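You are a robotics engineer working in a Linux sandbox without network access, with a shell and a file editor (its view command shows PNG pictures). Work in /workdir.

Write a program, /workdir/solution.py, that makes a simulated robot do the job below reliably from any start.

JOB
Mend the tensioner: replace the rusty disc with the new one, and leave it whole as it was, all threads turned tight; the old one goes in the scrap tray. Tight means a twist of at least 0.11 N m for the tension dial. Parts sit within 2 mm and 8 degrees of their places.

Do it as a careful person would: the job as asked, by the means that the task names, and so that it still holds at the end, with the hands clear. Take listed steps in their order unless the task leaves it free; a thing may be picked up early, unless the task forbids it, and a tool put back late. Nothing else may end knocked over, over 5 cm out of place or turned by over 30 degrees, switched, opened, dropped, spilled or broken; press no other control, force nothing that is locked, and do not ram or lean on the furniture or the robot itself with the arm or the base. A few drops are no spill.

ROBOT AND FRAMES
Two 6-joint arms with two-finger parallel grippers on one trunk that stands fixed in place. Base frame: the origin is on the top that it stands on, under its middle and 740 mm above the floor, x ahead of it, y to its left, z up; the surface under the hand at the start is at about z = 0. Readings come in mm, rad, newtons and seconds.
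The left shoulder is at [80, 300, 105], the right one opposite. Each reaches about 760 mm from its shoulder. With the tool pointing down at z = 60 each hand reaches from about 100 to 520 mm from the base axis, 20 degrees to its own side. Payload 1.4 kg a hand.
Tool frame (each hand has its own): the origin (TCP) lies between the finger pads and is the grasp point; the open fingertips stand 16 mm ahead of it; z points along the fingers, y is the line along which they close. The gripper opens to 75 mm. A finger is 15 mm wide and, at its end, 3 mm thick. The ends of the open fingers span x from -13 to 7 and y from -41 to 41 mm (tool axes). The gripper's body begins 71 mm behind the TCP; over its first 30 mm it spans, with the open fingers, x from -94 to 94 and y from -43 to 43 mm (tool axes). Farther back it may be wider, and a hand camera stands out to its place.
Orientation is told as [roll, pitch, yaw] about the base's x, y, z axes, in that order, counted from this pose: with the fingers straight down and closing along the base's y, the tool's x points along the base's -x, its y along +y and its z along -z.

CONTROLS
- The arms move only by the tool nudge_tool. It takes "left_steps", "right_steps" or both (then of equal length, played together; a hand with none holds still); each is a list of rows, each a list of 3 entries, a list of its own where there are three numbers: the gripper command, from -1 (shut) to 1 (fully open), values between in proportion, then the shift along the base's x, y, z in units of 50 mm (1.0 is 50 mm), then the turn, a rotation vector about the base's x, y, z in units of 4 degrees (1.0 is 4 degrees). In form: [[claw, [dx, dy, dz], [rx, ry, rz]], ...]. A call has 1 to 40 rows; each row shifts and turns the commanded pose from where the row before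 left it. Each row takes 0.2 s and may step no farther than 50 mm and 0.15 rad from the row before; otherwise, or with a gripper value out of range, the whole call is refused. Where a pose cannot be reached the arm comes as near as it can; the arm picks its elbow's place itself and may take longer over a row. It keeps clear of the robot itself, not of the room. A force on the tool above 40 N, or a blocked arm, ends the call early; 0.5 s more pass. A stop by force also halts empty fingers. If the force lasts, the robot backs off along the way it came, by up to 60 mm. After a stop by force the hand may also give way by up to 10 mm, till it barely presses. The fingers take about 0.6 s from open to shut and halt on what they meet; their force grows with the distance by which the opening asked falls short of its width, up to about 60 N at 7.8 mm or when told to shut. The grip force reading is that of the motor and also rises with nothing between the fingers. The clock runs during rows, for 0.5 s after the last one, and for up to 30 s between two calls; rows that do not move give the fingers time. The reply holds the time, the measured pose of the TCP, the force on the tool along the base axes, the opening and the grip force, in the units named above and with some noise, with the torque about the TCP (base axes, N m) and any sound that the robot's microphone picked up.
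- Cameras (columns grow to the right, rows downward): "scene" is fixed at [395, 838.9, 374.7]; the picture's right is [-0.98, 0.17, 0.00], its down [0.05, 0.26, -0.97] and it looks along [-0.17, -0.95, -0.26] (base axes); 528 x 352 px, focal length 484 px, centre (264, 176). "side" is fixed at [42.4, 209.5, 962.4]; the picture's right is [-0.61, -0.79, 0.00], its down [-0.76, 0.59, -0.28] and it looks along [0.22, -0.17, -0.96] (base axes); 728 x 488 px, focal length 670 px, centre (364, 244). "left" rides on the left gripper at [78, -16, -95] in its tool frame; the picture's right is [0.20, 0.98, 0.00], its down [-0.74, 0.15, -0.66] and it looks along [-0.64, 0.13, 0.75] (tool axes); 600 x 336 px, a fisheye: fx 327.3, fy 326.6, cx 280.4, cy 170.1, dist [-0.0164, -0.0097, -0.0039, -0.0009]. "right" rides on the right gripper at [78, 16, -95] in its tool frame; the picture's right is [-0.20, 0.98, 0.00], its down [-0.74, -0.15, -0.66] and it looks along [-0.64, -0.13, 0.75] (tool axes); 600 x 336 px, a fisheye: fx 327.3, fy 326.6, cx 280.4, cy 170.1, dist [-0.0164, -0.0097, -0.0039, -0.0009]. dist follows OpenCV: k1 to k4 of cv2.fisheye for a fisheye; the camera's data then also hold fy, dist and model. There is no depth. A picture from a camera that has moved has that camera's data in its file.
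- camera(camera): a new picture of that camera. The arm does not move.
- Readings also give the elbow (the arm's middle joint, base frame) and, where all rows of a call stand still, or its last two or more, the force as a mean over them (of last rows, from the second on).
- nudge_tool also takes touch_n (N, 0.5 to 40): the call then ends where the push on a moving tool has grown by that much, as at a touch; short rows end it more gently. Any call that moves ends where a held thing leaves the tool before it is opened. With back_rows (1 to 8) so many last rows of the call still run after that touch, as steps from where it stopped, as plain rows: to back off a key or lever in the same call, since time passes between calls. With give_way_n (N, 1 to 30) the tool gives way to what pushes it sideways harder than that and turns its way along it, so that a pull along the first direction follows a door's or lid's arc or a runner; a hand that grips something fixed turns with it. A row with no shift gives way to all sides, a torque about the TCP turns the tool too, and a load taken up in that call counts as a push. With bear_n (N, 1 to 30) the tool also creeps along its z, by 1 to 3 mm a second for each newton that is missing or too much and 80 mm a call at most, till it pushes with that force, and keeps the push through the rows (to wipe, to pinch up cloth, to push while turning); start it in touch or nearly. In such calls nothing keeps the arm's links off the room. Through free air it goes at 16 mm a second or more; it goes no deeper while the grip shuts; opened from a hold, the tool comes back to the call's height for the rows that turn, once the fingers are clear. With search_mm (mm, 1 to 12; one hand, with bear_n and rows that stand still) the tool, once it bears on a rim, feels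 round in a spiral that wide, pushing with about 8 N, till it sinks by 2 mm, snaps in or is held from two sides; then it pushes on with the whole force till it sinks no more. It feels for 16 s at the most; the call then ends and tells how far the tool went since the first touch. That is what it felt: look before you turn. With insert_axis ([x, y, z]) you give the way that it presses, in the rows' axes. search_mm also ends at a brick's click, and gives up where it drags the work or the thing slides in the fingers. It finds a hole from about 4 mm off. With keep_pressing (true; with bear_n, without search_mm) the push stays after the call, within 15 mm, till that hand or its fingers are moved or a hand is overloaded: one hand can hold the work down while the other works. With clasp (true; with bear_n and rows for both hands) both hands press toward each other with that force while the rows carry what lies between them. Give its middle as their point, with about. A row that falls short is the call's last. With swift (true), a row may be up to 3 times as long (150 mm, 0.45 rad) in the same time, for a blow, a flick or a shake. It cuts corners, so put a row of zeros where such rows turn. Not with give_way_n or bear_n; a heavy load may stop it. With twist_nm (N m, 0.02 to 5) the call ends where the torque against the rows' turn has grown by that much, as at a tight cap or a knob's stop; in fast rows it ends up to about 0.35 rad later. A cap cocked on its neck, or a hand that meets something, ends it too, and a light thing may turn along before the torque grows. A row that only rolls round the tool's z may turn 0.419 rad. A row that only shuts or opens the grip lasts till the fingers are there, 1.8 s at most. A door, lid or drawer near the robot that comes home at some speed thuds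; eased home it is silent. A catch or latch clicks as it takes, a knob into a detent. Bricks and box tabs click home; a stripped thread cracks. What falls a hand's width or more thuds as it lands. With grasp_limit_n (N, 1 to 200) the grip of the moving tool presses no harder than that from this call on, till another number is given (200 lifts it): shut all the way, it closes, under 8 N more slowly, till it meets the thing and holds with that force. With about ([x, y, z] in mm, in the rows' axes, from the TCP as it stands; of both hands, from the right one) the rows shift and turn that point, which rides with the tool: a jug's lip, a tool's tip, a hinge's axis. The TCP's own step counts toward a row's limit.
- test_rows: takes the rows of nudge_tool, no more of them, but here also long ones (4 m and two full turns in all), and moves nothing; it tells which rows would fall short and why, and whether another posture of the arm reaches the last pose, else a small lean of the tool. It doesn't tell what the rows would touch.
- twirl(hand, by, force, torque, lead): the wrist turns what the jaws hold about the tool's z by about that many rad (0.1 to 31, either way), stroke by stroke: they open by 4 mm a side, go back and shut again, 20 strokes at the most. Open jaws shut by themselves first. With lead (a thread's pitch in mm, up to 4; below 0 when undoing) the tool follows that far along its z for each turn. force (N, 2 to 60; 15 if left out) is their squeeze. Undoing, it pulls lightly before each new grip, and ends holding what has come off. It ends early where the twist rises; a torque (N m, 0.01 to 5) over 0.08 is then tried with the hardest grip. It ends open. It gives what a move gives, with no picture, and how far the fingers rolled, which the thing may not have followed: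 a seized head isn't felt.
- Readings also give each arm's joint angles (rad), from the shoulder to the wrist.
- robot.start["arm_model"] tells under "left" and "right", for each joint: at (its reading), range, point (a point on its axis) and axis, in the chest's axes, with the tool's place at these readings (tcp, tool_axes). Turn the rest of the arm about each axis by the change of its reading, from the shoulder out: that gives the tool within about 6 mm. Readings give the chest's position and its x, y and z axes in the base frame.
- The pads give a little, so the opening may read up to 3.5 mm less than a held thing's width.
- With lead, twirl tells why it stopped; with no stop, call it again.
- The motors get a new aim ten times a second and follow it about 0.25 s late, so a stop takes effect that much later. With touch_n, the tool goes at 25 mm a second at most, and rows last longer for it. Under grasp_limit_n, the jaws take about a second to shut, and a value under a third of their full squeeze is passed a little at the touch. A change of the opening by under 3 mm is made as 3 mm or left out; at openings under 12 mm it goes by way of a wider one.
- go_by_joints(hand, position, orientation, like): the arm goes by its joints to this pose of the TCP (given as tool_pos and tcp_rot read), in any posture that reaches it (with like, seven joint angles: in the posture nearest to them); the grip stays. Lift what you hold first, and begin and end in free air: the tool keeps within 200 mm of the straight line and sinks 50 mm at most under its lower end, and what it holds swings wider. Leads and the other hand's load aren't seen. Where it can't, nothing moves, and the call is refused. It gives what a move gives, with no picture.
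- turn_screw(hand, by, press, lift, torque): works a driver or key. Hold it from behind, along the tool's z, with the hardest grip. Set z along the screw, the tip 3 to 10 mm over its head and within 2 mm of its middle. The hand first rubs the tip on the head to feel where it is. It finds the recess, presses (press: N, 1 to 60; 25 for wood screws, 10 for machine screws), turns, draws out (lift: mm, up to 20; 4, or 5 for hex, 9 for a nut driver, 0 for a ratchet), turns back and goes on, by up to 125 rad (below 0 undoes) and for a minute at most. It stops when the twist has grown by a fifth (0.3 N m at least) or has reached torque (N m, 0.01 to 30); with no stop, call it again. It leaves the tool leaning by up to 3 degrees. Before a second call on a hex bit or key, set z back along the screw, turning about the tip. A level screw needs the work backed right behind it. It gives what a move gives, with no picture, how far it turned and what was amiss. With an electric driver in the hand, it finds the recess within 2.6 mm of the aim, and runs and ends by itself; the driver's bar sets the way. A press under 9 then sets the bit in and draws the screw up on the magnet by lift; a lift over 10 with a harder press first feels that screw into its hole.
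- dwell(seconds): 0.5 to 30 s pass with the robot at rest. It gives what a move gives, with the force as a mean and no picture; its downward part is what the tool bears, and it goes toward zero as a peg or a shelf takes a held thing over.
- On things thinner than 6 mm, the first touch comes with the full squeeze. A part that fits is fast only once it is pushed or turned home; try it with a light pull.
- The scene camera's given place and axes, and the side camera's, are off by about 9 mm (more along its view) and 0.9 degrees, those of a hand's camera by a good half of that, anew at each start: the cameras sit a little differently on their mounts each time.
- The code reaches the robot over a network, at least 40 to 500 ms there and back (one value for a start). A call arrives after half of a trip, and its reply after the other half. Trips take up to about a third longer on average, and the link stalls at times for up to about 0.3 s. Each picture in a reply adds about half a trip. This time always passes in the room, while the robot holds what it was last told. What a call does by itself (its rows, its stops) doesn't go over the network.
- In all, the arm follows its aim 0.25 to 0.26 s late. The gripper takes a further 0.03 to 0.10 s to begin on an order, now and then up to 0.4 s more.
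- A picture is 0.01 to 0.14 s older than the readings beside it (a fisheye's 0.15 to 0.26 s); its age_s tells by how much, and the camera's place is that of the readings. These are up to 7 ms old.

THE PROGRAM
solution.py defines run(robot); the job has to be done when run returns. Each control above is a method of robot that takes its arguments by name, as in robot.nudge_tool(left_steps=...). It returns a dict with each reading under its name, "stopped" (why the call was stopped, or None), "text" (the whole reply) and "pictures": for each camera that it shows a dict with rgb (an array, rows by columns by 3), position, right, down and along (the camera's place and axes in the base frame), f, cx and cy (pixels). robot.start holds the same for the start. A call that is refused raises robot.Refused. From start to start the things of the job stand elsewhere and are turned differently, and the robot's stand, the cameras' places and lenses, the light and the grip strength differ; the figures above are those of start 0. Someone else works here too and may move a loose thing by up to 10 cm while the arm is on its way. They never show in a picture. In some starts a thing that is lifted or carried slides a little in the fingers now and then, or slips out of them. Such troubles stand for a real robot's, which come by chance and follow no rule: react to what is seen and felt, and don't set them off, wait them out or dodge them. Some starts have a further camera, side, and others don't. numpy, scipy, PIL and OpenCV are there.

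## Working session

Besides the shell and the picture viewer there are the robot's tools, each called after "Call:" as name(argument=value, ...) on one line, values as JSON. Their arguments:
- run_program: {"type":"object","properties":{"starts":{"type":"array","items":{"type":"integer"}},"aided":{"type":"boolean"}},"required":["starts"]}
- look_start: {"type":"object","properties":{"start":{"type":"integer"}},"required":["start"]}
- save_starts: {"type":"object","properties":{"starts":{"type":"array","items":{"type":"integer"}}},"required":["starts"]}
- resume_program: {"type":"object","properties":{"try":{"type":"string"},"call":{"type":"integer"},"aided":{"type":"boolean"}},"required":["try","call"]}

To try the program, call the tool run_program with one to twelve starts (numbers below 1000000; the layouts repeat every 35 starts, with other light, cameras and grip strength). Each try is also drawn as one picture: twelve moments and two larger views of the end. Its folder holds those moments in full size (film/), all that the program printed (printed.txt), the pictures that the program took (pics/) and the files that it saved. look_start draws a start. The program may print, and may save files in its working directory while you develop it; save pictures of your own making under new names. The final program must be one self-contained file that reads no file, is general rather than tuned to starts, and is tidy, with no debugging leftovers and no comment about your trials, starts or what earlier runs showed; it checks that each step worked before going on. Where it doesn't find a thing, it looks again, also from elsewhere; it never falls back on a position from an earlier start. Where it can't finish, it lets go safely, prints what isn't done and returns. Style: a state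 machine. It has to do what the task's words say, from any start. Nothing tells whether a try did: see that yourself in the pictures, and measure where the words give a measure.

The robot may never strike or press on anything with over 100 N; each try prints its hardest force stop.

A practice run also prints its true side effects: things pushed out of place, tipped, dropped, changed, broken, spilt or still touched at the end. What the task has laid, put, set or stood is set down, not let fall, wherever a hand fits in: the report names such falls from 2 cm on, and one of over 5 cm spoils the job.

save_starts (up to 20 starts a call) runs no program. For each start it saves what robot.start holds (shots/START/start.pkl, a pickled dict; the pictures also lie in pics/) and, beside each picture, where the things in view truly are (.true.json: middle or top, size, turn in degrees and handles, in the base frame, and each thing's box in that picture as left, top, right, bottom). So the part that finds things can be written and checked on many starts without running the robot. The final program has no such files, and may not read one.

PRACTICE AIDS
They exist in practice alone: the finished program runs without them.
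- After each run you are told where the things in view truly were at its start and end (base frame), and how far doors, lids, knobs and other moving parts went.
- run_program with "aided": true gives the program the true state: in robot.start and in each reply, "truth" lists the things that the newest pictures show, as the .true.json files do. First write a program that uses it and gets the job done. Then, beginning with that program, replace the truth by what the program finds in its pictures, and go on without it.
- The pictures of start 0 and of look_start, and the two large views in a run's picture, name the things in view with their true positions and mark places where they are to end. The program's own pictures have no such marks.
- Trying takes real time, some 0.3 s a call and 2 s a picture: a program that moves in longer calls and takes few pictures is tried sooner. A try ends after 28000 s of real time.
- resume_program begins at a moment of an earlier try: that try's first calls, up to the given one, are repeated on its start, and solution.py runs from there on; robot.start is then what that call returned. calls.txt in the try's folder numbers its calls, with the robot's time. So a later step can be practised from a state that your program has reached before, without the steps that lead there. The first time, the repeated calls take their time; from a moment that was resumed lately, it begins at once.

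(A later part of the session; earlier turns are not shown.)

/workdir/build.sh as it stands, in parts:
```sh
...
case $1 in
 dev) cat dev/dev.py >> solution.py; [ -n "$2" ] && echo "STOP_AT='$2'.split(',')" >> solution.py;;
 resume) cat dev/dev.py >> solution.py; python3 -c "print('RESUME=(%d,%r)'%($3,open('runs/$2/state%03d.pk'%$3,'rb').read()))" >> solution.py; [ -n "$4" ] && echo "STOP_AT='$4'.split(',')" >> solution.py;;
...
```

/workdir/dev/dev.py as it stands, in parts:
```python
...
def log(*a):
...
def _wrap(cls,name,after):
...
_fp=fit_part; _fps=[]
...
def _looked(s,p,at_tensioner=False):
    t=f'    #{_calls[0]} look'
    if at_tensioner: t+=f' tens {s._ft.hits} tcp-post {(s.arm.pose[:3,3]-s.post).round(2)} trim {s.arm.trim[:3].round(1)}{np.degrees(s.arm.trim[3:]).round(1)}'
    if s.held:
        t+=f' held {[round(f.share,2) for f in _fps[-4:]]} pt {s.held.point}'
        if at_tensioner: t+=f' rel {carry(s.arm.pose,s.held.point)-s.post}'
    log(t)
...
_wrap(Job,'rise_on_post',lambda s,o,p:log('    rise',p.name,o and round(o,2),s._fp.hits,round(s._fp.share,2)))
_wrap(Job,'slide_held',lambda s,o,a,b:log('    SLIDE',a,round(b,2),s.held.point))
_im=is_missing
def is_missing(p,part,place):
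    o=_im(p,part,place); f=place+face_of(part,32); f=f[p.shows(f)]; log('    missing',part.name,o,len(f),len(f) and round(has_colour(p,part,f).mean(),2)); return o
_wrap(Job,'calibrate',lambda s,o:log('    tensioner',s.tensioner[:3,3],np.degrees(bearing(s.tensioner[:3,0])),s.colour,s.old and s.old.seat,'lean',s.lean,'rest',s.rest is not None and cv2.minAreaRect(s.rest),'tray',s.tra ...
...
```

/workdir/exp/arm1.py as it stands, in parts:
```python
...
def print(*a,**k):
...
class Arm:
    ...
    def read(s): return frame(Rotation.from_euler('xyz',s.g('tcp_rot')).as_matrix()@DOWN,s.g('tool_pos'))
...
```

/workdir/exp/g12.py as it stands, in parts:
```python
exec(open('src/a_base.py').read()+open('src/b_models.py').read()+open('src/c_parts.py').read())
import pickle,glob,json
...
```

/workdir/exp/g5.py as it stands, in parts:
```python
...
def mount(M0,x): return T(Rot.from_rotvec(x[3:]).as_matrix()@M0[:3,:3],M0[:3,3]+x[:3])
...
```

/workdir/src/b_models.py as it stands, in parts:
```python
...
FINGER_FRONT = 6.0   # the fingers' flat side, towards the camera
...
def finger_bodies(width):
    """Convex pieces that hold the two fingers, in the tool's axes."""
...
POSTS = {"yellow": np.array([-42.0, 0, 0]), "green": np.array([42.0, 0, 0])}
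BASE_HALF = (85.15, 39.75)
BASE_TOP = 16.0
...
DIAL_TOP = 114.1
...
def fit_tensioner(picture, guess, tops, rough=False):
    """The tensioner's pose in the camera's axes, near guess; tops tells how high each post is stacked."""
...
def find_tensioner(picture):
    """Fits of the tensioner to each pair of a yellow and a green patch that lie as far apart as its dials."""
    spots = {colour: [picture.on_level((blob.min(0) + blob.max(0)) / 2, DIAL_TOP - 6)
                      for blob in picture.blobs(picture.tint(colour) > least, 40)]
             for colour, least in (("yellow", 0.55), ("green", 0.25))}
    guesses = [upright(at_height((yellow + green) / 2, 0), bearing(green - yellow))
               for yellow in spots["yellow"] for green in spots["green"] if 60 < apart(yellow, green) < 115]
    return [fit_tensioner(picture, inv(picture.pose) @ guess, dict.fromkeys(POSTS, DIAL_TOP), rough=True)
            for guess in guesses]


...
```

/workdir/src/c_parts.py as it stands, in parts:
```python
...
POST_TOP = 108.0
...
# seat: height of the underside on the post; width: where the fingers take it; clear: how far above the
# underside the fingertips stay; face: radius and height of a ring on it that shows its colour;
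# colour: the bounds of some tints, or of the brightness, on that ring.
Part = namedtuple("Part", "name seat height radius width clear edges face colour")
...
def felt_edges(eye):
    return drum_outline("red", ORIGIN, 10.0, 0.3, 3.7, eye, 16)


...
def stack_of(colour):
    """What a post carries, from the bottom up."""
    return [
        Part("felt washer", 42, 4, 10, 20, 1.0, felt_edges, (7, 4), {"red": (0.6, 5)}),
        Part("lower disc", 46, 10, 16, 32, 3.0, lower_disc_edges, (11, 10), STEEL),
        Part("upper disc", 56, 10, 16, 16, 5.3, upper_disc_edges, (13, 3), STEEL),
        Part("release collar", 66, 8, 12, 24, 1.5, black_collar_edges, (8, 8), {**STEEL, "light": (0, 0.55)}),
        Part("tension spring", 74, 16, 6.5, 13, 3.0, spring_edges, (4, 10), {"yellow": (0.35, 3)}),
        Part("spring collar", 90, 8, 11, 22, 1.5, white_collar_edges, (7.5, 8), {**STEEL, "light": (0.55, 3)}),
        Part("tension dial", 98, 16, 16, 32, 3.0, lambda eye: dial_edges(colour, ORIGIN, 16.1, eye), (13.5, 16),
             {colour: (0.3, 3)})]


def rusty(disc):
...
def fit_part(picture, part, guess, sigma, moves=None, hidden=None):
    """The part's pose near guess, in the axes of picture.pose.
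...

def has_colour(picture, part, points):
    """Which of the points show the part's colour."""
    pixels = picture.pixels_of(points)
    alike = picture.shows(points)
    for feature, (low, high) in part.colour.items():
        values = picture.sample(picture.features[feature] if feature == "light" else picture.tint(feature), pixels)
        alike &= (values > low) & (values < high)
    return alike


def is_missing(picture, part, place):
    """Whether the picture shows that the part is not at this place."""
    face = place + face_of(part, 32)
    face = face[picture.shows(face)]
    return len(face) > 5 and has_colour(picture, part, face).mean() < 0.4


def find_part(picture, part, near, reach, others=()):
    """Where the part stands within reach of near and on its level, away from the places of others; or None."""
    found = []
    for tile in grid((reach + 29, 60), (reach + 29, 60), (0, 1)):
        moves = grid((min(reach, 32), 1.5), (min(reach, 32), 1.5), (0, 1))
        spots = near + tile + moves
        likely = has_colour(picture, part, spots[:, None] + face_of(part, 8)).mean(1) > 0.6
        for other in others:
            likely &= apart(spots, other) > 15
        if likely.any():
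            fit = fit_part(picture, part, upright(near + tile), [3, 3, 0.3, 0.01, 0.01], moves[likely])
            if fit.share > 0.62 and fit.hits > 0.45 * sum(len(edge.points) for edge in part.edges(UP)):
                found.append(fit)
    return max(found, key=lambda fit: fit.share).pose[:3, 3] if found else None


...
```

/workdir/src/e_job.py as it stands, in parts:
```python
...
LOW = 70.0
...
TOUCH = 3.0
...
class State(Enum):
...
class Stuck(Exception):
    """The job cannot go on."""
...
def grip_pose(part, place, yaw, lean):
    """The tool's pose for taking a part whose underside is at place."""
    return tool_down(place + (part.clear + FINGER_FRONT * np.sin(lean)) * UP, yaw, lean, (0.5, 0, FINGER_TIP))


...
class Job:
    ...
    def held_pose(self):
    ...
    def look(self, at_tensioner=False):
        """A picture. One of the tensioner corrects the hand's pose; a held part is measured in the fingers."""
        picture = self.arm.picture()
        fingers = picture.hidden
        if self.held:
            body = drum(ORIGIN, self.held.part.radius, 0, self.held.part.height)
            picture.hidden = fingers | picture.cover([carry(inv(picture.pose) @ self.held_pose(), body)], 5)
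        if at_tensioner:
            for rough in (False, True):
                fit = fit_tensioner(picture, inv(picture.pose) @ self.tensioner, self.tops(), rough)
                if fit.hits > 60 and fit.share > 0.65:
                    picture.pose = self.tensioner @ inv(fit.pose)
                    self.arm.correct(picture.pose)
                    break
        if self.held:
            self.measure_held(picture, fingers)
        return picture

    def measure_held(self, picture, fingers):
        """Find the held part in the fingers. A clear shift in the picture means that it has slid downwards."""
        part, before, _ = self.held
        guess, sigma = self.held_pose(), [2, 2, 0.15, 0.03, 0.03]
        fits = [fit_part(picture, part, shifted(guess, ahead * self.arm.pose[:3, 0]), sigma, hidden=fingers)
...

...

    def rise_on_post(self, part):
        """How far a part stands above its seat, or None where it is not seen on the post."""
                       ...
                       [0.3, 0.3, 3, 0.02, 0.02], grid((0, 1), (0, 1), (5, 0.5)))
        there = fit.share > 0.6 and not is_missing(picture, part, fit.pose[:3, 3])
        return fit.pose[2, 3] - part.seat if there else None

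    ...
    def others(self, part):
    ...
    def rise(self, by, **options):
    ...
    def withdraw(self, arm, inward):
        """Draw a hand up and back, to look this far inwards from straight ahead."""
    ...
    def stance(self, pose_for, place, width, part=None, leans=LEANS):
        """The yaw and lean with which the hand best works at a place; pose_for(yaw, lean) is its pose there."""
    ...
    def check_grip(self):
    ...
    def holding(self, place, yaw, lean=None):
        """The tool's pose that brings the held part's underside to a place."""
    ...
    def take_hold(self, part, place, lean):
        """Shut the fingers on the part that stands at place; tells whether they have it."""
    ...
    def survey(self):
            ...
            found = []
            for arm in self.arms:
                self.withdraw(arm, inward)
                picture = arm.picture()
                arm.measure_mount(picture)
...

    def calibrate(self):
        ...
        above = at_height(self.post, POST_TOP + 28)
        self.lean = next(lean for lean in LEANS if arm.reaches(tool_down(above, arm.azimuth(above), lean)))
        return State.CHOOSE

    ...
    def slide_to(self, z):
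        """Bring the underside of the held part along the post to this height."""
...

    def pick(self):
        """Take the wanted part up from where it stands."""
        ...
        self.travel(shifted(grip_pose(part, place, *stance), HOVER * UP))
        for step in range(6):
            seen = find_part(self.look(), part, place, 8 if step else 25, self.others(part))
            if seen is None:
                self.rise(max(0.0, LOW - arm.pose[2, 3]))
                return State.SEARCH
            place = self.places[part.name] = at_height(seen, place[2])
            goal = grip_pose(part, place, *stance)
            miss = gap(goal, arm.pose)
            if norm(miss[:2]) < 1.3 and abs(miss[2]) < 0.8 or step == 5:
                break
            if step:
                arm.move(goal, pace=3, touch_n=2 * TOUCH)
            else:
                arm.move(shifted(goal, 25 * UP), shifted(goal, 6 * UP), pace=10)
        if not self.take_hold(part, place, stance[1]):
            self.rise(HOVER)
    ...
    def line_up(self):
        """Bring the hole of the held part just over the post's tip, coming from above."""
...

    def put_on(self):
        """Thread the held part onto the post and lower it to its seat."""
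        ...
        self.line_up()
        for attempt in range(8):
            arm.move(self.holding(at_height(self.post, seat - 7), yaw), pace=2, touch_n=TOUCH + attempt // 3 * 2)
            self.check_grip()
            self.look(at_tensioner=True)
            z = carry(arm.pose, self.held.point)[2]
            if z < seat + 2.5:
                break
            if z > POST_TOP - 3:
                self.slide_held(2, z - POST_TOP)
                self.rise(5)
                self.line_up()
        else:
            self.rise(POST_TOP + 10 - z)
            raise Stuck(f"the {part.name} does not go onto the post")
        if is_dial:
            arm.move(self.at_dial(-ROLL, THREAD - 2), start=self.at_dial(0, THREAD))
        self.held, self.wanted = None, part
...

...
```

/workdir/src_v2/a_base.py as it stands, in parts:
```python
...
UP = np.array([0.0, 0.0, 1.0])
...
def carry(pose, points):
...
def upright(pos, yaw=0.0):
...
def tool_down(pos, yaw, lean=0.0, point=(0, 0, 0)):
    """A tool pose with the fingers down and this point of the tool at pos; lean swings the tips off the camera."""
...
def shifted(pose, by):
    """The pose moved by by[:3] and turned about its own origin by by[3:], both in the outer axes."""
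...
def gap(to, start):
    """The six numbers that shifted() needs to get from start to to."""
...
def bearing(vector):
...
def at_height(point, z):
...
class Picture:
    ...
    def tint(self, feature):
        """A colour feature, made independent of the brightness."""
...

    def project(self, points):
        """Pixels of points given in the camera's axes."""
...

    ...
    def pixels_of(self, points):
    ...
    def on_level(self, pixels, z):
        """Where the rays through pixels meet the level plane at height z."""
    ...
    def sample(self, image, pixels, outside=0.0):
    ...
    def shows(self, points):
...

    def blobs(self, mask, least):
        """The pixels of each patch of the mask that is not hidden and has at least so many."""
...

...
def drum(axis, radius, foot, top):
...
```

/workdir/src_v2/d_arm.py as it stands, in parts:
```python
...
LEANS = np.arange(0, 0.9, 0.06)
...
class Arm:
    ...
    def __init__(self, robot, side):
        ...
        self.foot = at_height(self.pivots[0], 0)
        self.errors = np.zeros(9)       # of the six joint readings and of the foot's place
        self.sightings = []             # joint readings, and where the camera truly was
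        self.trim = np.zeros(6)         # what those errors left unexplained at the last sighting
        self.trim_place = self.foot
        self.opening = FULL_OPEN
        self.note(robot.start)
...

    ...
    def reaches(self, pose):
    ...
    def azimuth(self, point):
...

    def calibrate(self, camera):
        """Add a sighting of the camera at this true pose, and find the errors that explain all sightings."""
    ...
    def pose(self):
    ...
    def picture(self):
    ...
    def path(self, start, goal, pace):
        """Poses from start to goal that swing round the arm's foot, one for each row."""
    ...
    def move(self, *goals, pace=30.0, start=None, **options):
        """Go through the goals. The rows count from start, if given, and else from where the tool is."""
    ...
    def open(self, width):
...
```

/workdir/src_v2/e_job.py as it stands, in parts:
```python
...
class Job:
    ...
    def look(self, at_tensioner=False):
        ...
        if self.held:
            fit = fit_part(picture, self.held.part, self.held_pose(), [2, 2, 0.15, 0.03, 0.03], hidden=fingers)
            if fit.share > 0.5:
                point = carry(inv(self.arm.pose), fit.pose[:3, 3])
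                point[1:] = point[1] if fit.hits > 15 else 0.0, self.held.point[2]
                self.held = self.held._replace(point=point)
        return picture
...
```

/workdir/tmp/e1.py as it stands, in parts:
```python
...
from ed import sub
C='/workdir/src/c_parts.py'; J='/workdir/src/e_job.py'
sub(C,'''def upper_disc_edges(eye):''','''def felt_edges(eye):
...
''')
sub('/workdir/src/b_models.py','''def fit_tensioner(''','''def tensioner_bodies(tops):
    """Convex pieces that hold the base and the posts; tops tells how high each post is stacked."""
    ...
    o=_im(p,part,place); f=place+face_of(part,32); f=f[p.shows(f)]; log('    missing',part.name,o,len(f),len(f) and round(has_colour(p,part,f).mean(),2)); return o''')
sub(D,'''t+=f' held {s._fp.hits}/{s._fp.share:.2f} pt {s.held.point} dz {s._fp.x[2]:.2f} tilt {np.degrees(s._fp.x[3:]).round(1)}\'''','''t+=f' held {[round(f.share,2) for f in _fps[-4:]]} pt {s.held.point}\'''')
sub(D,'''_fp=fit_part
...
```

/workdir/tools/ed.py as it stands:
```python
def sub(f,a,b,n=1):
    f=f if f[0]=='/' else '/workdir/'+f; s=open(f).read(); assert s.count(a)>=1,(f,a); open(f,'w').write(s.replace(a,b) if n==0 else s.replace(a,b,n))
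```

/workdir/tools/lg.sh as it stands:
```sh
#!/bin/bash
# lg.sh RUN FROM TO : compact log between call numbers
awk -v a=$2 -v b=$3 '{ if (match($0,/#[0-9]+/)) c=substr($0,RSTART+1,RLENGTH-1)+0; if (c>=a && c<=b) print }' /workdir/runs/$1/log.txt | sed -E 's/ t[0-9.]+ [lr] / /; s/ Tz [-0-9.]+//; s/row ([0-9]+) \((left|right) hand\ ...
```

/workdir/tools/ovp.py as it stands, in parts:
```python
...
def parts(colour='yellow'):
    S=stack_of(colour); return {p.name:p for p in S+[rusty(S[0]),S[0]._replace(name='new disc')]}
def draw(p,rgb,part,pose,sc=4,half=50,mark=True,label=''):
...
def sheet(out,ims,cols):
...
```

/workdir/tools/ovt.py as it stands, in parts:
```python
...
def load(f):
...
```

View /workdir/tmp/a.png

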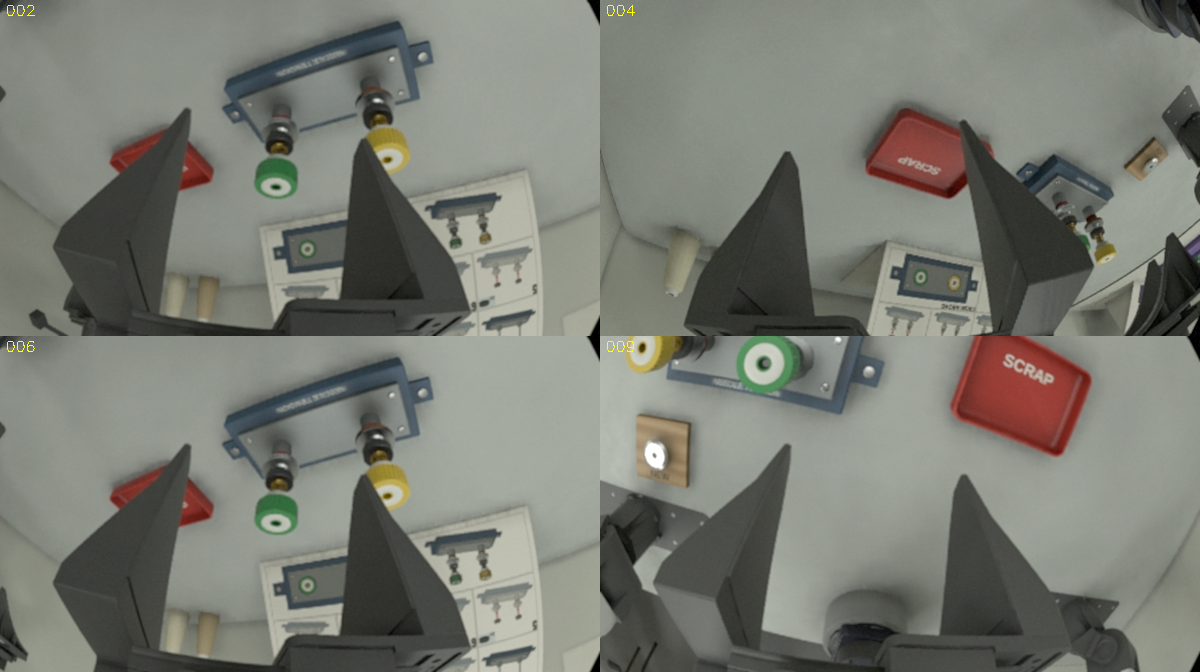

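```bash
cd /workdir && sh tools/lg.sh 027_start12 159 178; sh tools/lg.sh 027_start12 229 262; python3 tools/tr.py 027_start12 disc 165-180 231-250
```

```text
 #159 look
 find release collar [279.92 440.54 0.92] 10 -> [278.15 439.05 0.69] (40, 1.0)
== TAKE_OFF at call 159 
 #160 n16 [281.1 167.3 142.4] tilt [0.1 -0.3] F [-0.6, -0.1, -0.1] w 31.9 
 #161 look tens 196 tcp-post [0.8 2.24 143.34]
 #162 n8 [279.7 163.4 82.8] tilt [0.3 -0.2] F [-0.9, -0.7, -0.1] w 31.9 
 #163 look tens 152 tcp-post [0.11 -0.64 82.35]
 #164 n3 [279.8 165.1 77.2] tilt [-0. 0.] F [0.3, 0.6, 0.3] w 31.9 tn=6.0 
 #165 look tens 148 tcp-post [-0.67 -0.51 77.24]
 #166 n1 [279.1 164.9 76.1] tilt [-0.3 0.4] F [-0.5, -0.2, -0.3] w 14.8 gl=28.0 
 SLIDE 0 -1.91 [-0.73 0.36 22.89]
 #167 look tens 179 tcp-post [-0.62 -0.31 75.88] held [0.55, 0.83, 0.78, 0.74] pt [-0.73 0.36 22.89] rel [0.09 -0.25 52.99]
 #168 n6 [279.1 165.7 104.7] tilt [-0.2 0.4] F [0.0, -0.7, -0.2] w 14.8 
 #169 look tens 180 tcp-post [-0.32 0.15 104.4 ] held [0.77, 0.26, 0.25, 0.24] pt [-2.43 0.35 22.89] rel [1.86 -0.71 81.5 ]
 missing rusty disc False 15 1.0
 #170 n6 [278.2 166.2 140.3] tilt [0.1 -0.2] F [-0.1, 0.6, -0.8] w 14.8 
== PARK at call 170 upper disc
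 stance [231.84 477.06 0.71] [0. 0.]
 #172 n16 [230.9 472.8 95.7] tilt [0.2 0.5] F [-0.3, 0.0, -0.5] w 14.8 
 #173 look held [0.93, 0.93, 0.27, 0.0] pt [-3.14 0.44 22.89]
 bare [231.84 477.06 0.71] True
 #174 n7 [229. 475.4 34.5] tilt [-0.1 -0.1] F [0.8, -1.1, 0.6] w 14.8 
 #175 n13 [229.3 476.5 20.2] tilt [0.1 0. ] F [-0.6, 0.0, 0.2] w 14.8 tn=3.0 STOP10 
 #176 n1 [229.3 476.5 20.2] tilt [0.1 0. ] F [0.0, 0.9, 0.8] w 29.8 
 #177 n5 [229. 474.5 53.9] tilt [-0.2 -0.2] F [0.6, -0.3, 0.3] w 29.8 
 stands [231.25 479.07 -2.66]
 #178 look
 find upper disc [231.25 479.07 -2.66] 10 -> [229.58 476.97 -2.38] (44, 1.0)
== TAKE_OFF at call 178 
 #229 look tens 197 tcp-post [1.68 -0.43 138.8 ]
 missing new disc False 32 1.0
 rise new disc -0.38 47 0.84
== PICK at call 229 upper disc
 stance [231.25 479.07 -2.66] [0. 0.]
 #231 n17 [231.3 482.6 65.8] tilt [0.3 0.5] F [0.2, 0.8, 1.3] w 52.2 
 #232 look
 find upper disc [231.25 479.07 -2.66] 25 -> [229.2 477.2 -2.42] (44, 1.0)
 #233 n6 [229.8 475.9 26.1] tilt [-0.3 -0.1] F [-0.8, -0.1, 0.9] w 52.2 
 #234 look
 find upper disc [229.2 477.2 -2.66] 8 -> [230.95 477.78 -2.37] (43, 0.98)
 #235 n4 [232.1 476.7 17.8] tilt [0.2 -0.1] F [0.0, -0.2, -0.2] w 52.2 tn=6.0 
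 #236 look
 find upper disc [230.95 477.78 -2.66] 8 -> [230.89 478.97 -2.45] (38, 0.86)
 #237 n2 [231. 478.5 17.5] tilt [-0.1 -0.3] F [-0.8, -0.4, 0.3] w 52.2 tn=6.0 
 #238 look
 find upper disc [230.89 478.97 -2.66] 8 -> [230.13 479.35 -2.42] (38, 0.86)
 #239 n2 [231. 479.8 17.7] tilt [0.2 -0. ] F [0.3, -0.3, -0.2] w 52.2 tn=6.0 
 #240 look
 find upper disc [230.13 479.35 -2.66] 8 -> [230.67 479.02 -2.38] (37, 0.84)
 #241 n2 [229.8 478.6 18.5] tilt [-0.4 -0. ] F [0.1, 0.4, 0.1] w 52.2 tn=6.0 
 #242 look
 find upper disc [230.67 479.02 -2.66] 8 -> [230.55 478.63 -2.39] (41, 0.93)
 #243 n1 [229. 479.2 19.4] tilt [-0.3 0. ] F [0.4, 0.6, -0.2] w 30.0 gl=28.0 
 #244 n1 [229.9 478.9 19.2] tilt [-0.3 0. ] F [-0.8, -0.4, 0.5] w 50.0 
 #245 n6 [230.4 479.4 63.6] tilt [-0.4 -0.1] F [0.0, -0.1, -0.2] w 50.0 
== SEARCH at call 245 upper disc
 #247 n6 [190.7 466.9 148.5] tilt [-0. 0.2] F [0.2, -0.1, -0.6] w 75.0 
 #248 look
 find upper disc [230.55 478.63 -2.66] 150 -> [225.86 476.72 -2.57] (0, 0.0)
== PICK at call 248 upper disc
 stance [225.86 476.72 -2.57] [0. 0.]
 #250 n6 [226.9 477.6 65.1] tilt [0.2 0.3] F [-0.8, -1.3, -0.2] w 52.1 
 #251 look
 find upper disc [225.86 476.72 -2.57] 25 -> [228.82 478.9 -2.38] (44, 1.0)
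 #252 n6 [229.8 480.3 27.7] tilt [-0. 0.2] F [0.2, 0.4, 0.4] w 52.1 
 #253 look
 find upper disc [228.82 478.9 -2.57] 8 -> [229.69 480.14 -2.26] (41, 0.93)
 #254 n4 [230.1 479.4 19.2] tilt [-0.1 0.1] F [-0.4, 0.3, 0.2] w 52.1 tn=6.0 
 #255 look
 find upper disc [229.69 480.14 -2.57] 8 -> [230.25 479.72 -2.25] (41, 0.93)
 #256 n1 [230.4 478.6 17.8] tilt [0.1 -0.3] F [-0.3, 1.2, -0.6] w 30.0 gl=28.0 
 #257 n1 [230.4 478.6 17.7] tilt [0.1 -0.3] F [0.0, 0.5, 0.3] w 50.2 
 #258 n6 [232. 480.1 60.2] tilt [-0.1 -0.5] F [-0.6, 0.5, -0.6] w 50.2 
== SEARCH at call 258 upper disc
 #260 n7 [192.3 464.6 149.4] tilt [0.1 -0.1] F [0.4, -0.3, -0.6] w 75.0 
 #261 look
 find upper disc [230.25 479.72 -2.66] 150 -> [226.09 476.46 -2.58] (0, 0.0)
== PICK at call 261 upper disc
 stance [226.09 476.46 -2.58] [0. 0.]
165 TAKE_OFF tcp z 77.2 | disc [275.0, 162.0, 61.0] tilt 0 z [56.0, 66.0]
167 TAKE_OFF tcp z 76.1 | disc [275.0, 162.0, 61.0] tilt 0 z [56.0, 66.0]
169 TAKE_OFF tcp z 104.7 | disc [275.0, 162.0, 89.0] tilt 0 z [84.0, 94.0]
173 PARK tcp z 95.7 | disc [225.0, 467.0, 80.0] tilt 1 z [75.0, 85.0]
178 PARK tcp z 53.9 | disc [223.0, 468.0, 5.0] tilt 0 z [0.0, 10.0]
180 TAKE_OFF tcp z 140.9 | disc [223.0, 468.0, 5.0] tilt 0 z [0.0, 10.0]
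232 PICK tcp z 65.8
234 PICK tcp z 26.1
236 PICK tcp z 17.8
238 PICK tcp z 17.5
240 PICK tcp z 17.7
242 PICK tcp z 18.5
248 SEARCH tcp z 148.5
```

```bash
cd /workdir && sh tools/lg.sh 027_start12 404 420; cat > tmp/v.py <<'E'
import sys; sys.path.insert(0,'/workdir/tools')
from ovp import *
P=parts(); ims=[]
for c,n in ((229,'new disc'),(392,'upper disc'),(415,'release collar'),(418,'release collar'),(103,'tension spring'),(129,'release collar'),(169,'rusty disc'),(192,'felt washer')):
    d,p,rgb=load(f'runs/027_start12/{c:03d}.pkl'); part=P[n]
    fit=fit_tensioner(p,inv(p.pose)@d['W'],{'yellow':part.seat,'green':DIAL_TOP}); p.pose=d['W']@inv(fit.pose)
    post=carry(d['W'],POSTS['yellow'])
    ims.append(draw(p,rgb,part,upright(at_height(post,part.seat)),sc=3,label=f'{c} {n}'))
sheet('tmp/a.png',ims,4)
E
python3 tmp/v.py
```

```text
 #404 n4 [279.1 438.5 37.1] tilt [-0.2 -0.2] F [-0.3, -0.3, -0.3] w 23.2 
== PUT_ON at call 404 release collar
 #405 n16 [280. 167.6 141. ] tilt [-0.2 -0.1] F [-0.3, -0.2, 0.0] w 23.2 
 #406 look tens 197 tcp-post [0.13 2.67 141.34] held [1.0, 1.0, 0.0, 0.0] pt [0.26 -0.41 17.19] rel [-0.34 2.42 124.15]
 #407 n3 [280.9 164.3 131.3] tilt [0.4 0. ] F [0.0, 0.4, -0.8] w 23.2 
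 #408 look tens 192 tcp-post [1.27 0.03 131.01] held [1.0, 1.0, 0.0, 0.0] pt [0.26 -0.42 17.19] rel [0.93 -0.19 113.82]
 #409 n2 [280.5 166.3 129.8] tilt [0. 0.] F [-0.6, -0.4, 0.7] w 23.2 
 #410 look tens 188 tcp-post [0.46 0.64 129.82] held [1.0, 1.0, 0.0, 0.0] pt [0.26 -0.4 17.19] rel [0.06 0.48 112.64]
 #411 n28 [279.2 164.3 84.5] tilt [-0.4 0.4] F [-0.4, 0.9, -0.7] w 23.2 tn=3.0 STOP25 
 #412 look tens 169 tcp-post [-0.72 0.13 84.55] held [0.5, 0.62, 0.0, 0.22] pt [0.26 -0.4 17.19] rel [-1.29 0.08 67.36]
 #413 n1 [280.5 164.1 84.4] tilt [-0.1 0.2] F [-0.1, -1.1, 0.3] w 38.2 
 #414 n7 [281.8 163.5 140.1] tilt [-0.1 0.2] F [-0.1, -0.1, -0.1] w 38.2 
 #415 look tens 191 tcp-post [2.9 -1.92 139.84]
 rise release collar None 24 0.6
== RECOVER at call 415 
 #416 n1 [282.9 163.2 139.7] tilt [0.1 -0. ] F [-0.7, 0.1, -0.3] w 41.0 
 #417 n2 [282.7 163.4 140. ] tilt [0. -0.] F [0.4, 0.4, -1.0] w 41.0 
 #418 look tens 189 tcp-post [2.7 -1.8 140.19]
 rise release collar None 22 0.55
== SEARCH at call 418 release collar
 #420 n5 [264. 194.8 150.6] tilt [0.1 0.1] F [1.4, -0.8, 1.0] w 75.0 
```

View /workdir/tmp/a.png

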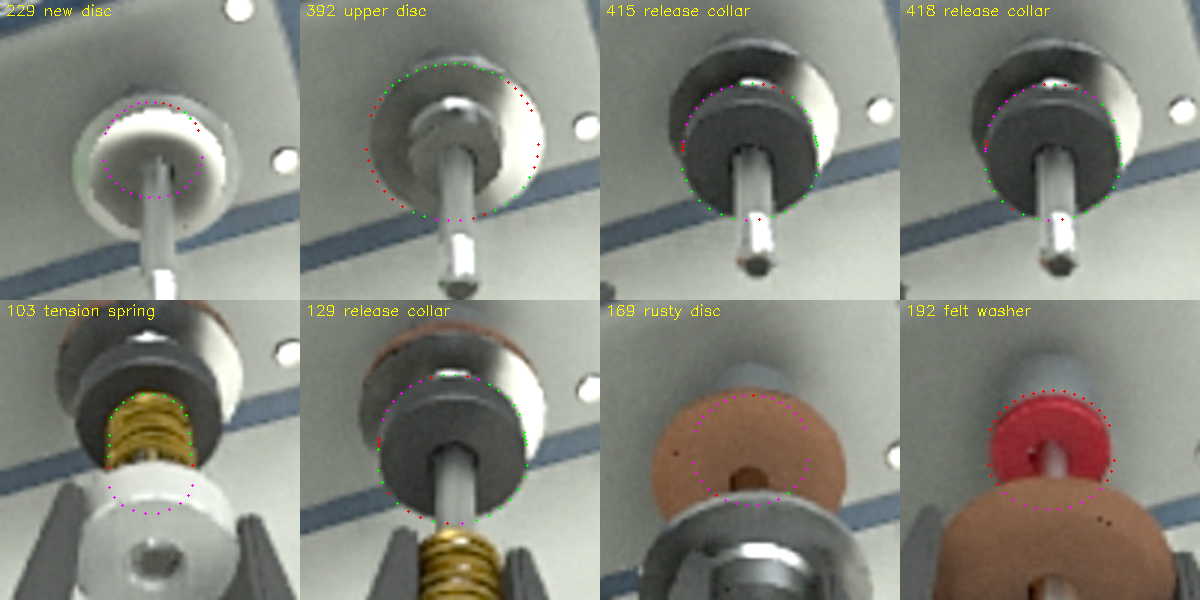

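```bash
cd /workdir && cat > tmp/e2.py <<'E'
import sys; sys.path.insert(0,'/workdir/tools')
from ed import sub
B='src/b_models.py'; C='src/c_parts.py'; J='src/e_job.py'; A='src/d_arm.py'; D='dev/dev.py'
sub('src/a_base.py','''    def project(self, points):''','''    def coloured(self, colour):
        """The mask of a colour, which is given as the bounds of some tints or of the brightness."""
        images = [self.features[name] if name == "light" else self.tint(name) for name in colour]
        return np.all([(image > low) & (image < high) for image, (low, high) in zip(images, colour.values())], 0)

    def project(self, points):''')
sub('src/a_base.py','''    def blobs(self, mask, least):''','''    def has_colour(self, colour, points):
        """Which of the points are seen in this colour."""
        return self.shows(points) & (self.sample(self.coloured(colour).astype(np.uint8), self.pixels_of(points)) > 0.5)

    def blobs(self, mask, least):''')
sub(B,'''BASE_HALF = ''','''DIAL_COLOURS = {"yellow": {"yellow": (0.5, 5), "red": (-0.1, 5)}, "green": {"green": (0.25, 5), "red": (-5, -0.2)}}
BASE_HALF = ''')
sub(B,'''    spots = {colour: [picture.on_level((blob.min(0) + blob.max(0)) / 2, DIAL_TOP - 6)
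                      for blob in picture.blobs(picture.tint(colour) > least, 40)]
             for colour, least in (("yellow", 0.55), ("green", 0.25))}
''','''    spots = {name: [picture.on_level((blob.min(0) + blob.max(0)) / 2, DIAL_TOP - 6)
                    for blob in picture.blobs(picture.coloured(colour), 40)] for name, colour in DIAL_COLOURS.items()}
''')
sub(B,'''    return [fit_tensioner(picture, inv(picture.pose) @ guess, dict.fromkeys(POSTS, DIAL_TOP), rough=True)
            for guess in guesses]
''','''    fits = [fit_tensioner(picture, inv(picture.pose) @ guess, dict.fromkeys(POSTS, DIAL_TOP), rough=True)
            for guess in guesses]
    return [fit for fit in fits if all(
        picture.has_colour(colour, carry(picture.pose @ fit.pose, drum(POSTS[name], 13.5, 106, DIAL_TOP))).sum() > 3
        for name, colour in DIAL_COLOURS.items())]
''')
s=open(C).read(); a=s.index('def has_colour('); b=s.index('def is_missing('); s=s[:a]+s[b:]
s=s.replace('has_colour(picture, part, face)','picture.has_colour(part.colour, face)').replace('has_colour(picture, part, spots','picture.has_colour(part.colour, spots')
s=s.replace('{colour: (0.3, 3)})]','DIAL_COLOURS[colour])]').replace('ORIGIN, 10.0, 0.3, 3.7','ORIGIN, 9.0, 0.3, 3.7').replace('42, 4, 10, 20, 1.0, felt_edges, (7, 4)','42, 4, 9, 18, 1.0, felt_edges, (6.5, 4)')
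s=s.replace('''its colour;
# colour: the bounds of some tints, or of the brightness, on that ring.''','its colour.')
open(C,'w').write(s)
sub(A,'''        self.errors = np.zeros(9)       # of the six joint readings and of the foot's place
        self.sightings = []             # joint readings, and where the camera truly was
        self.trim = np.zeros(6)         # what those errors left unexplained at the last sighting
        self.trim_place = self.foot
        self.opening''','''        self.forget()
        self.opening''')
sub(A,'''    def calibrate(self, camera):''','''    def forget(self):
        self.errors = np.zeros(9)       # of the six joint readings and of the foot's place
        self.sightings = []             # joint readings, and where the camera truly was
        self.trim = np.zeros(6)         # what those errors left unexplained at the last sighting
        self.trim_place = self.foot

    def calibrate(self, camera):''')
sub(J,'''            for arm in self.arms:
                self.withdraw(arm, inward)''','''            for arm in self.arms:
                arm.forget()
                self.withdraw(arm, inward)''')
s=open(J).read()
a=s.index('    def measure_held('); b=s.index('    def rise_on_post(')
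s=s[:a]+s[b:]
s=s.replace('''            self.measure_held(picture, fingers)
''','''            fit = fit_part(picture, self.held.part, self.held_pose(), [2, 2, 0.15, 0.03, 0.03], hidden=fingers)
            if fit.share > 0.5:
                x, y, _ = carry(inv(self.arm.pose), fit.pose[:3, 3])
                self.held = self.held._replace(point=np.array([x, y if fit.hits > 15 else 0.0, self.held.point[2]]))
''')
s=s.replace('''        there = fit.share > 0.6 and not is_missing(picture, part, fit.pose[:3, 3])
        return fit.pose[2, 3] - part.seat if there else None''','''        rise = fit.pose[2, 3] - part.seat
        return rise if fit.share > 0.42 and rise > -2 and not is_missing(picture, part, fit.pose[:3, 3]) else None''')
s=s.replace('''        self.lean = next(lean for lean in LEANS if arm.reaches(tool_down(above, arm.azimuth(above), lean)))
''','''        self.lean = next((lean for lean in LEANS if arm.reaches(tool_down(above, arm.azimuth(above), lean))), None)
        if self.lean is None:
            raise Stuck("the tensioner is out of reach")
''')
a=s.index('        for step in range(6):\n            seen = find_part'); b=s.index('        if not self.take_hold(part, place, stance[1])')
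s=s[:a]+'''        for step in range(6):
            seen = find_part(self.look(), part, place, 8 if step else 25, self.others(part))
            if seen is None:
                self.rise(max(0.0, LOW - arm.pose[2, 3]))
                return State.SEARCH
            place = self.places[part.name] = at_height(seen, place[2])
            goal = grip_pose(part, place, *stance)
            miss = gap(goal, arm.pose)
            if norm(miss[:2]) < 1.3 and abs(miss[2]) < 0.8 or step == 5:
                break
            if not step:
                arm.move(shifted(goal, 25 * UP), shifted(goal, 6 * UP), pace=10)
                place = at_height(place, self.feel_level(shifted(goal, -(part.clear + 10) * UP)))
            arm.move(grip_pose(part, place, *stance), pace=3)
'''+s[b:]
s=s.replace('''    def pick(self):''','''    def feel_level(self, beyond):
        """Go towards a pose till the fingertips touch; the height at which they did is returned."""
        self.arm.move(beyond, pace=2, touch_n=TOUCH)
        return carry(self.arm.pose, np.vstack(finger_bodies(self.arm.width)))[:, 2].min()

    def pick(self):''')
a=s.index('        for attempt in range(8):\n'); b=s.index('        if is_dial:\n            arm.move')
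s=s[:a]+'''        for attempt in range(8):
            arm.move(self.holding(at_height(self.post, seat - 7), yaw), pace=2, touch_n=TOUCH + attempt // 2 * 2)
            self.check_grip()
            self.look(at_tensioner=True)
            z = carry(arm.pose, self.held.point)[2]
            if z < min(seat + 2.5 + attempt, POST_TOP - 3):
                break
            if z > POST_TOP - 3:
                self.take_as_on_tip(z)
                self.rise(5)
                self.line_up()
        else:
            self.slide_to(POST_TOP + 10)
            return State.PARK
'''+s[b:]
s=s.replace('''    def put_on(self):''','''    def take_as_on_tip(self, z):
        """The part, thought to be at z, stands on the post's tip: it has slid along the camera's line of sight."""
        sight = self.held.point - self.arm.mount[:3, 3]
        self.held = self.held._replace(point=self.held.point + sight * np.clip(z - POST_TOP, -2, 8) / sight[2])

    def put_on(self):''')
s=s.replace("(part.clear + FINGER_FRONT * np.sin(lean))","(part.clear + FINGER_FRONT * abs(np.sin(lean)))")
open(J,'w').write(s)
sub(D,"_wrap(Job,'slide_held',lambda s,o,a,b:log('    SLIDE',a,round(b,2),s.held.point))","_wrap(Job,'take_as_on_tip',lambda s,o,z:log('    ON TIP',round(z,2),s.held.point))\n_wrap(Job,'feel_level',lambda s,o,z:log('    level',round(o,2),'expected',round(s.places[s.wanted.name][2],2)))")
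sub(D,"has_colour(p,part,f)","p.has_colour(part.colour,f)")
sub(D,"{[round(f.share,2) for f in _fps[-4:]]}","{s._fp.hits}/{s._fp.share:.2f}")
sub('tools/ovp.py',"rusty(S[0]),S[0]._replace","rusty(S[1]),S[1]._replace")
E
python3 tmp/e2.py && ./build.sh dev && cat > tmp/t.py <<'E'
import sys,glob; sys.path.insert(0,'/workdir/tools')
from ovp import *
for r in sorted(glob.glob('runs/01[3-6]*')+glob.glob('runs/027*')):
    o=[]
    for f in sorted(glob.glob(r+'/0[012]?.pkl'))[:8]:
        d,p,rgb=load(f)
        if d['state'] in('SURVEY','CALIBRATE'): o.append([(f.hits,int(np.degrees(bearing((p.pose@f.pose)[:3,0])))) for f in find_tensioner(p)])
    print(r,o)
E
python3 tmp/t.py
```

```text
1545 solution.py
runs/013_start21 [[], [(44, 86), (49, -30), (207, -42)], [(45, 86), (47, -34), (208, -42)], [(61, -28), (216, -43), (64, 84)], [(175, -42)], [(30, 115), (191, -42)], [(50, 114), (64, 115), (248, -42), (249, -42), (248, -42), (248, -42)], [(208, -42), (208, -42), (208, -42), (208, -42)]]
runs/013_start34 [[(254, -93), (254, -93)], [], [(258, -93), (258, -93)], [(37, 25), (40, -76), (232, -93)], [(213, -92)], [(195, -93)], [(51, 77), (252, -93), (252, -93)], [(202, -93), (202, -93), (202, -93), (202, -93)]]
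runs/014_start21 [[], [(46, 86), (47, -30), (212, -42)], [(47, 86), (52, -34), (210, -42)], [(62, -25), (215, -43), (64, 83)], [(183, -42)], [(16, 58), (29, 117), (192, -42)], [(49, 114), (64, 115), (246, -42), (246, -42), (246, -42), (246, -42)], [(212, -43), (212, -43), (212, -43), (212, -43)]]
runs/015_start21 []
runs/016_start12 [[(230, -91), (52, 43), (230, -91), (230, -91)], [], [(231, -91), (50, 46), (231, -91), (231, -91)], [(52, -81), (26, 39), (207, -90), (207, -90)], [(237, -90), (237, -90)], [(18, 42)], [(39, 65), (38, 65), (232, -91), (232, -91), (232, -91), (232, -91)], [(167, -91), (166, -91), (166, -91), (166, -91)]]
runs/016_start34 [[(254, -93), (254, -93)], [], [(258, -93), (258, -93)], [(34, 26), (42, -75), (229, -93)], [(212, -93)], [(188, -92)], [(50, 77), (251, -93), (251, -93)], [(201, -93), (201, -93), (201, -93), (201, -93)]]
runs/016_start7 [[(208, -133), (209, -133), (40, 155)], [], [(57, -125), (213, -133)], [(28, -117), (212, -133)], [(191, -134), (54, -58), (191, -134)], [(195, -133)], [(67, 46), (66, 46), (196, -134), (196, -134), (196, -134), (196, -134), (196, -134), (196, -134)], [(207, -134), (39, -91), (24, 37), (207, -134), (26, -177)]]
runs/016_start9 [[(36, -118), (228, -135)], [], [(32, -118), (224, -135)], [(35, 6), (30, -118), (226, -135)], [(210, -136), (64, -60), (210, -136)], [(46, 91), (198, -135)], [(72, 44), (72, 44), (213, -135), (213, -135), (213, -135), (213, -135)], [(210, -136), (63, 47), (210, -136)]]
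runs/027_start12 [[(228, -91), (53, 45), (227, -91), (228, -91)], [], [(230, -91), (53, 45), (229, -91), (228, -91)], [(49, -81), (23, 39), (204, -90), (205, -90)], [(234, -91), (234, -91)], [(14, 41), (16, -52)], [(38, 65), (39, 65), (234, -90), (234, -90), (234, -90), (234, -90)], [(169, -91), (169, -91), (169, -91), (169, -91)]]
runs/027_start34 [[(254, -93), (254, -93), (254, -93)], [], [(253, -93), (253, -93), (253, -93)], [(66, 86), (86, 86), (45, 88), (80, 86)], [(218, 85), (212, 85)], [], [], []]
```

Call:
run_program(starts=[34,17,4,6], aided=true)

```text
start 34: the program ran to its end; ended at 677 s after 460 calls; force stops 0; side effects: none; picture: runs/028_start34/film.png
truly, at the start (base frame, mm): felt washer middle [275.0, 212.0, 44.0], turned -90.0 degrees; new disc middle [157.0, 263.0, 13.0], turned -89.0 degrees; disc middle [275.0, 212.0, 61.0], turned -90.0 degrees; release collar middle [275.0, 212.0, 70.0], turned -90.0 degrees; tension spring middle [275.0, 212.0, 82.0], turned -90.0 degrees; spring collar middle [275.0, 212.0, 94.0], turned -90.0 degrees; felt washer middle [275.0, 128.0, 44.0], turned -90.0 degrees; disc middle [275.0, 128.0, 51.0], turned -90.0 degrees; disc middle [275.0, 128.0, 61.0], turned -90.0 degrees; release collar middle [275.0, 128.0, 70.0], turned -90.0 degrees; tension spring middle [275.0, 128.0, 82.0], turned -90.0 degrees; spring collar middle [275.0, 128.0, 94.0], turned -90.0 degrees; tension dial middle [275.0, 212.0, 106.0], turned -90.0 degrees; tension dial middle [275.0, 128.0, 106.0], turned -90.0 degrees; rusty disc middle [275.0, 212.0, 51.0], turned -90.0 degrees; scrap tray top [305.0, -60.0, 4.0], turned -90.0 degrees
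truly, at the end (base frame, mm): felt washer middle [275.0, 212.0, 44.0], turned -90.0 degrees; new disc middle [275.0, 212.0, 51.0], turned -119.0 degrees; disc middle [275.0, 212.0, 61.0], turned -91.0 degrees; release collar middle [275.0, 212.0, 70.0], turned -91.0 degrees; tension spring middle [274.0, 212.0, 82.0], turned -90.0 degrees; spring collar middle [275.0, 212.0, 94.0], turned -90.0 degrees; felt washer middle [275.0, 128.0, 44.0], turned -90.0 degrees; disc middle [275.0, 128.0, 51.0], turned -90.0 degrees; disc middle [275.0, 128.0, 61.0], turned -90.0 degrees; release collar middle [275.0, 128.0, 70.0], turned -90.0 degrees; tension spring middle [275.0, 128.0, 82.0], turned -90.0 degrees; spring collar middle [275.0, 128.0, 94.0], turned -90.0 degrees; tension dial middle [275.0, 212.0, 106.0], turned -24.0 degrees; tension dial middle [275.0, 128.0, 106.0], turned -90.0 degrees; rusty disc middle [307.0, -62.0, 9.0], turned -86.0 degrees; scrap tray top [305.0, -60.0, 4.0], turned -90.0 degrees
The tensioner is mended.

start 17: the program ran to its end; ended at 292 s after 152 calls; force stops 0; side effects: none; picture: runs/028_start17/film.png
truly, at the start (base frame, mm): 
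truly, at the end (base frame, mm): 
Stopped in PARK: there is no room for the release collar
Stopped in LET_GO: there is no room for the release collar
Not done: the rusty disc is not in the scrap tray; the stack is not built up with the new disc; the dial has not been turned tight.

start 4: the program ran to its end; ended at 679 s after 421 calls; force stops 0; side effects: none; picture: runs/028_start4/film.png
truly, at the start (base frame, mm): 
truly, at the end (base frame, mm): new disc middle [275.0, 162.0, 51.0], turned -169.0 degrees; disc middle [275.0, 162.0, 61.0], turned -109.0 degrees; release collar middle [275.0, 162.0, 70.0], turned -89.0 degrees; tension spring middle [275.0, 162.0, 82.0], turned -90.0 degrees; spring collar middle [275.0, 162.0, 94.0], turned -90.0 degrees; felt washer middle [275.0, 78.0, 44.0], turned -90.0 degrees; disc middle [275.0, 78.0, 51.0], turned -90.0 degrees; disc middle [275.0, 78.0, 61.0], turned -90.0 degrees; release collar middle [275.0, 78.0, 70.0], turned -90.0 degrees; tension spring middle [275.0, 78.0, 82.0], turned -90.0 degrees; spring collar middle [275.0, 78.0, 94.0], turned -90.0 degrees; tension dial middle [275.0, 162.0, 106.0], turned -23.0 degrees; tension dial middle [275.0, 78.0, 106.0], turned -90.0 degrees; rusty disc middle [309.0, -110.0, 9.0], turned -115.0 degrees; scrap tray top [305.0, -110.0, 4.0], turned -90.0 degrees; spares rest middle [180.0, 231.0, 8.0], turned -127.0 degrees
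The tensioner is mended.

start 6: the program ran to its end; ended at 856 s after 474 calls; force stops 0; side effects: none; picture: runs/028_start6/film.png
truly, at the start (base frame, mm): 
truly, at the end (base frame, mm): felt washer middle [292.0, -115.0, 44.0], turned -59.0 degrees; new disc middle [292.0, -116.0, 51.0], turned -48.0 degrees; disc middle [292.0, -116.0, 61.0], turned -59.0 degrees; release collar middle [292.0, -115.0, 70.0], turned -44.0 degrees; tension spring middle [292.0, -115.0, 82.0], turned -44.0 degrees; spring collar middle [292.0, -115.0, 94.0], turned 56.0 degrees; felt washer middle [351.0, -175.0, 44.0], turned -45.0 degrees; disc middle [351.0, -175.0, 51.0], turned -45.0 degrees; disc middle [351.0, -175.0, 61.0], turned -45.0 degrees; release collar middle [351.0, -175.0, 70.0], turned -45.0 degrees; tension spring middle [351.0, -175.0, 82.0], turned -45.0 degrees; spring collar middle [351.0, -175.0, 94.0], turned -45.0 degrees; tension dial middle [292.0, -115.0, 106.0], turned 24.0 degrees; tension dial middle [351.0, -175.0, 106.0], turned -45.0 degrees; rusty disc middle [489.0, -288.0, 9.0], turned -115.0 degrees; scrap tray top [506.0, -286.0, 4.0], turned -45.0 degrees
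The tensioner is mended.
```

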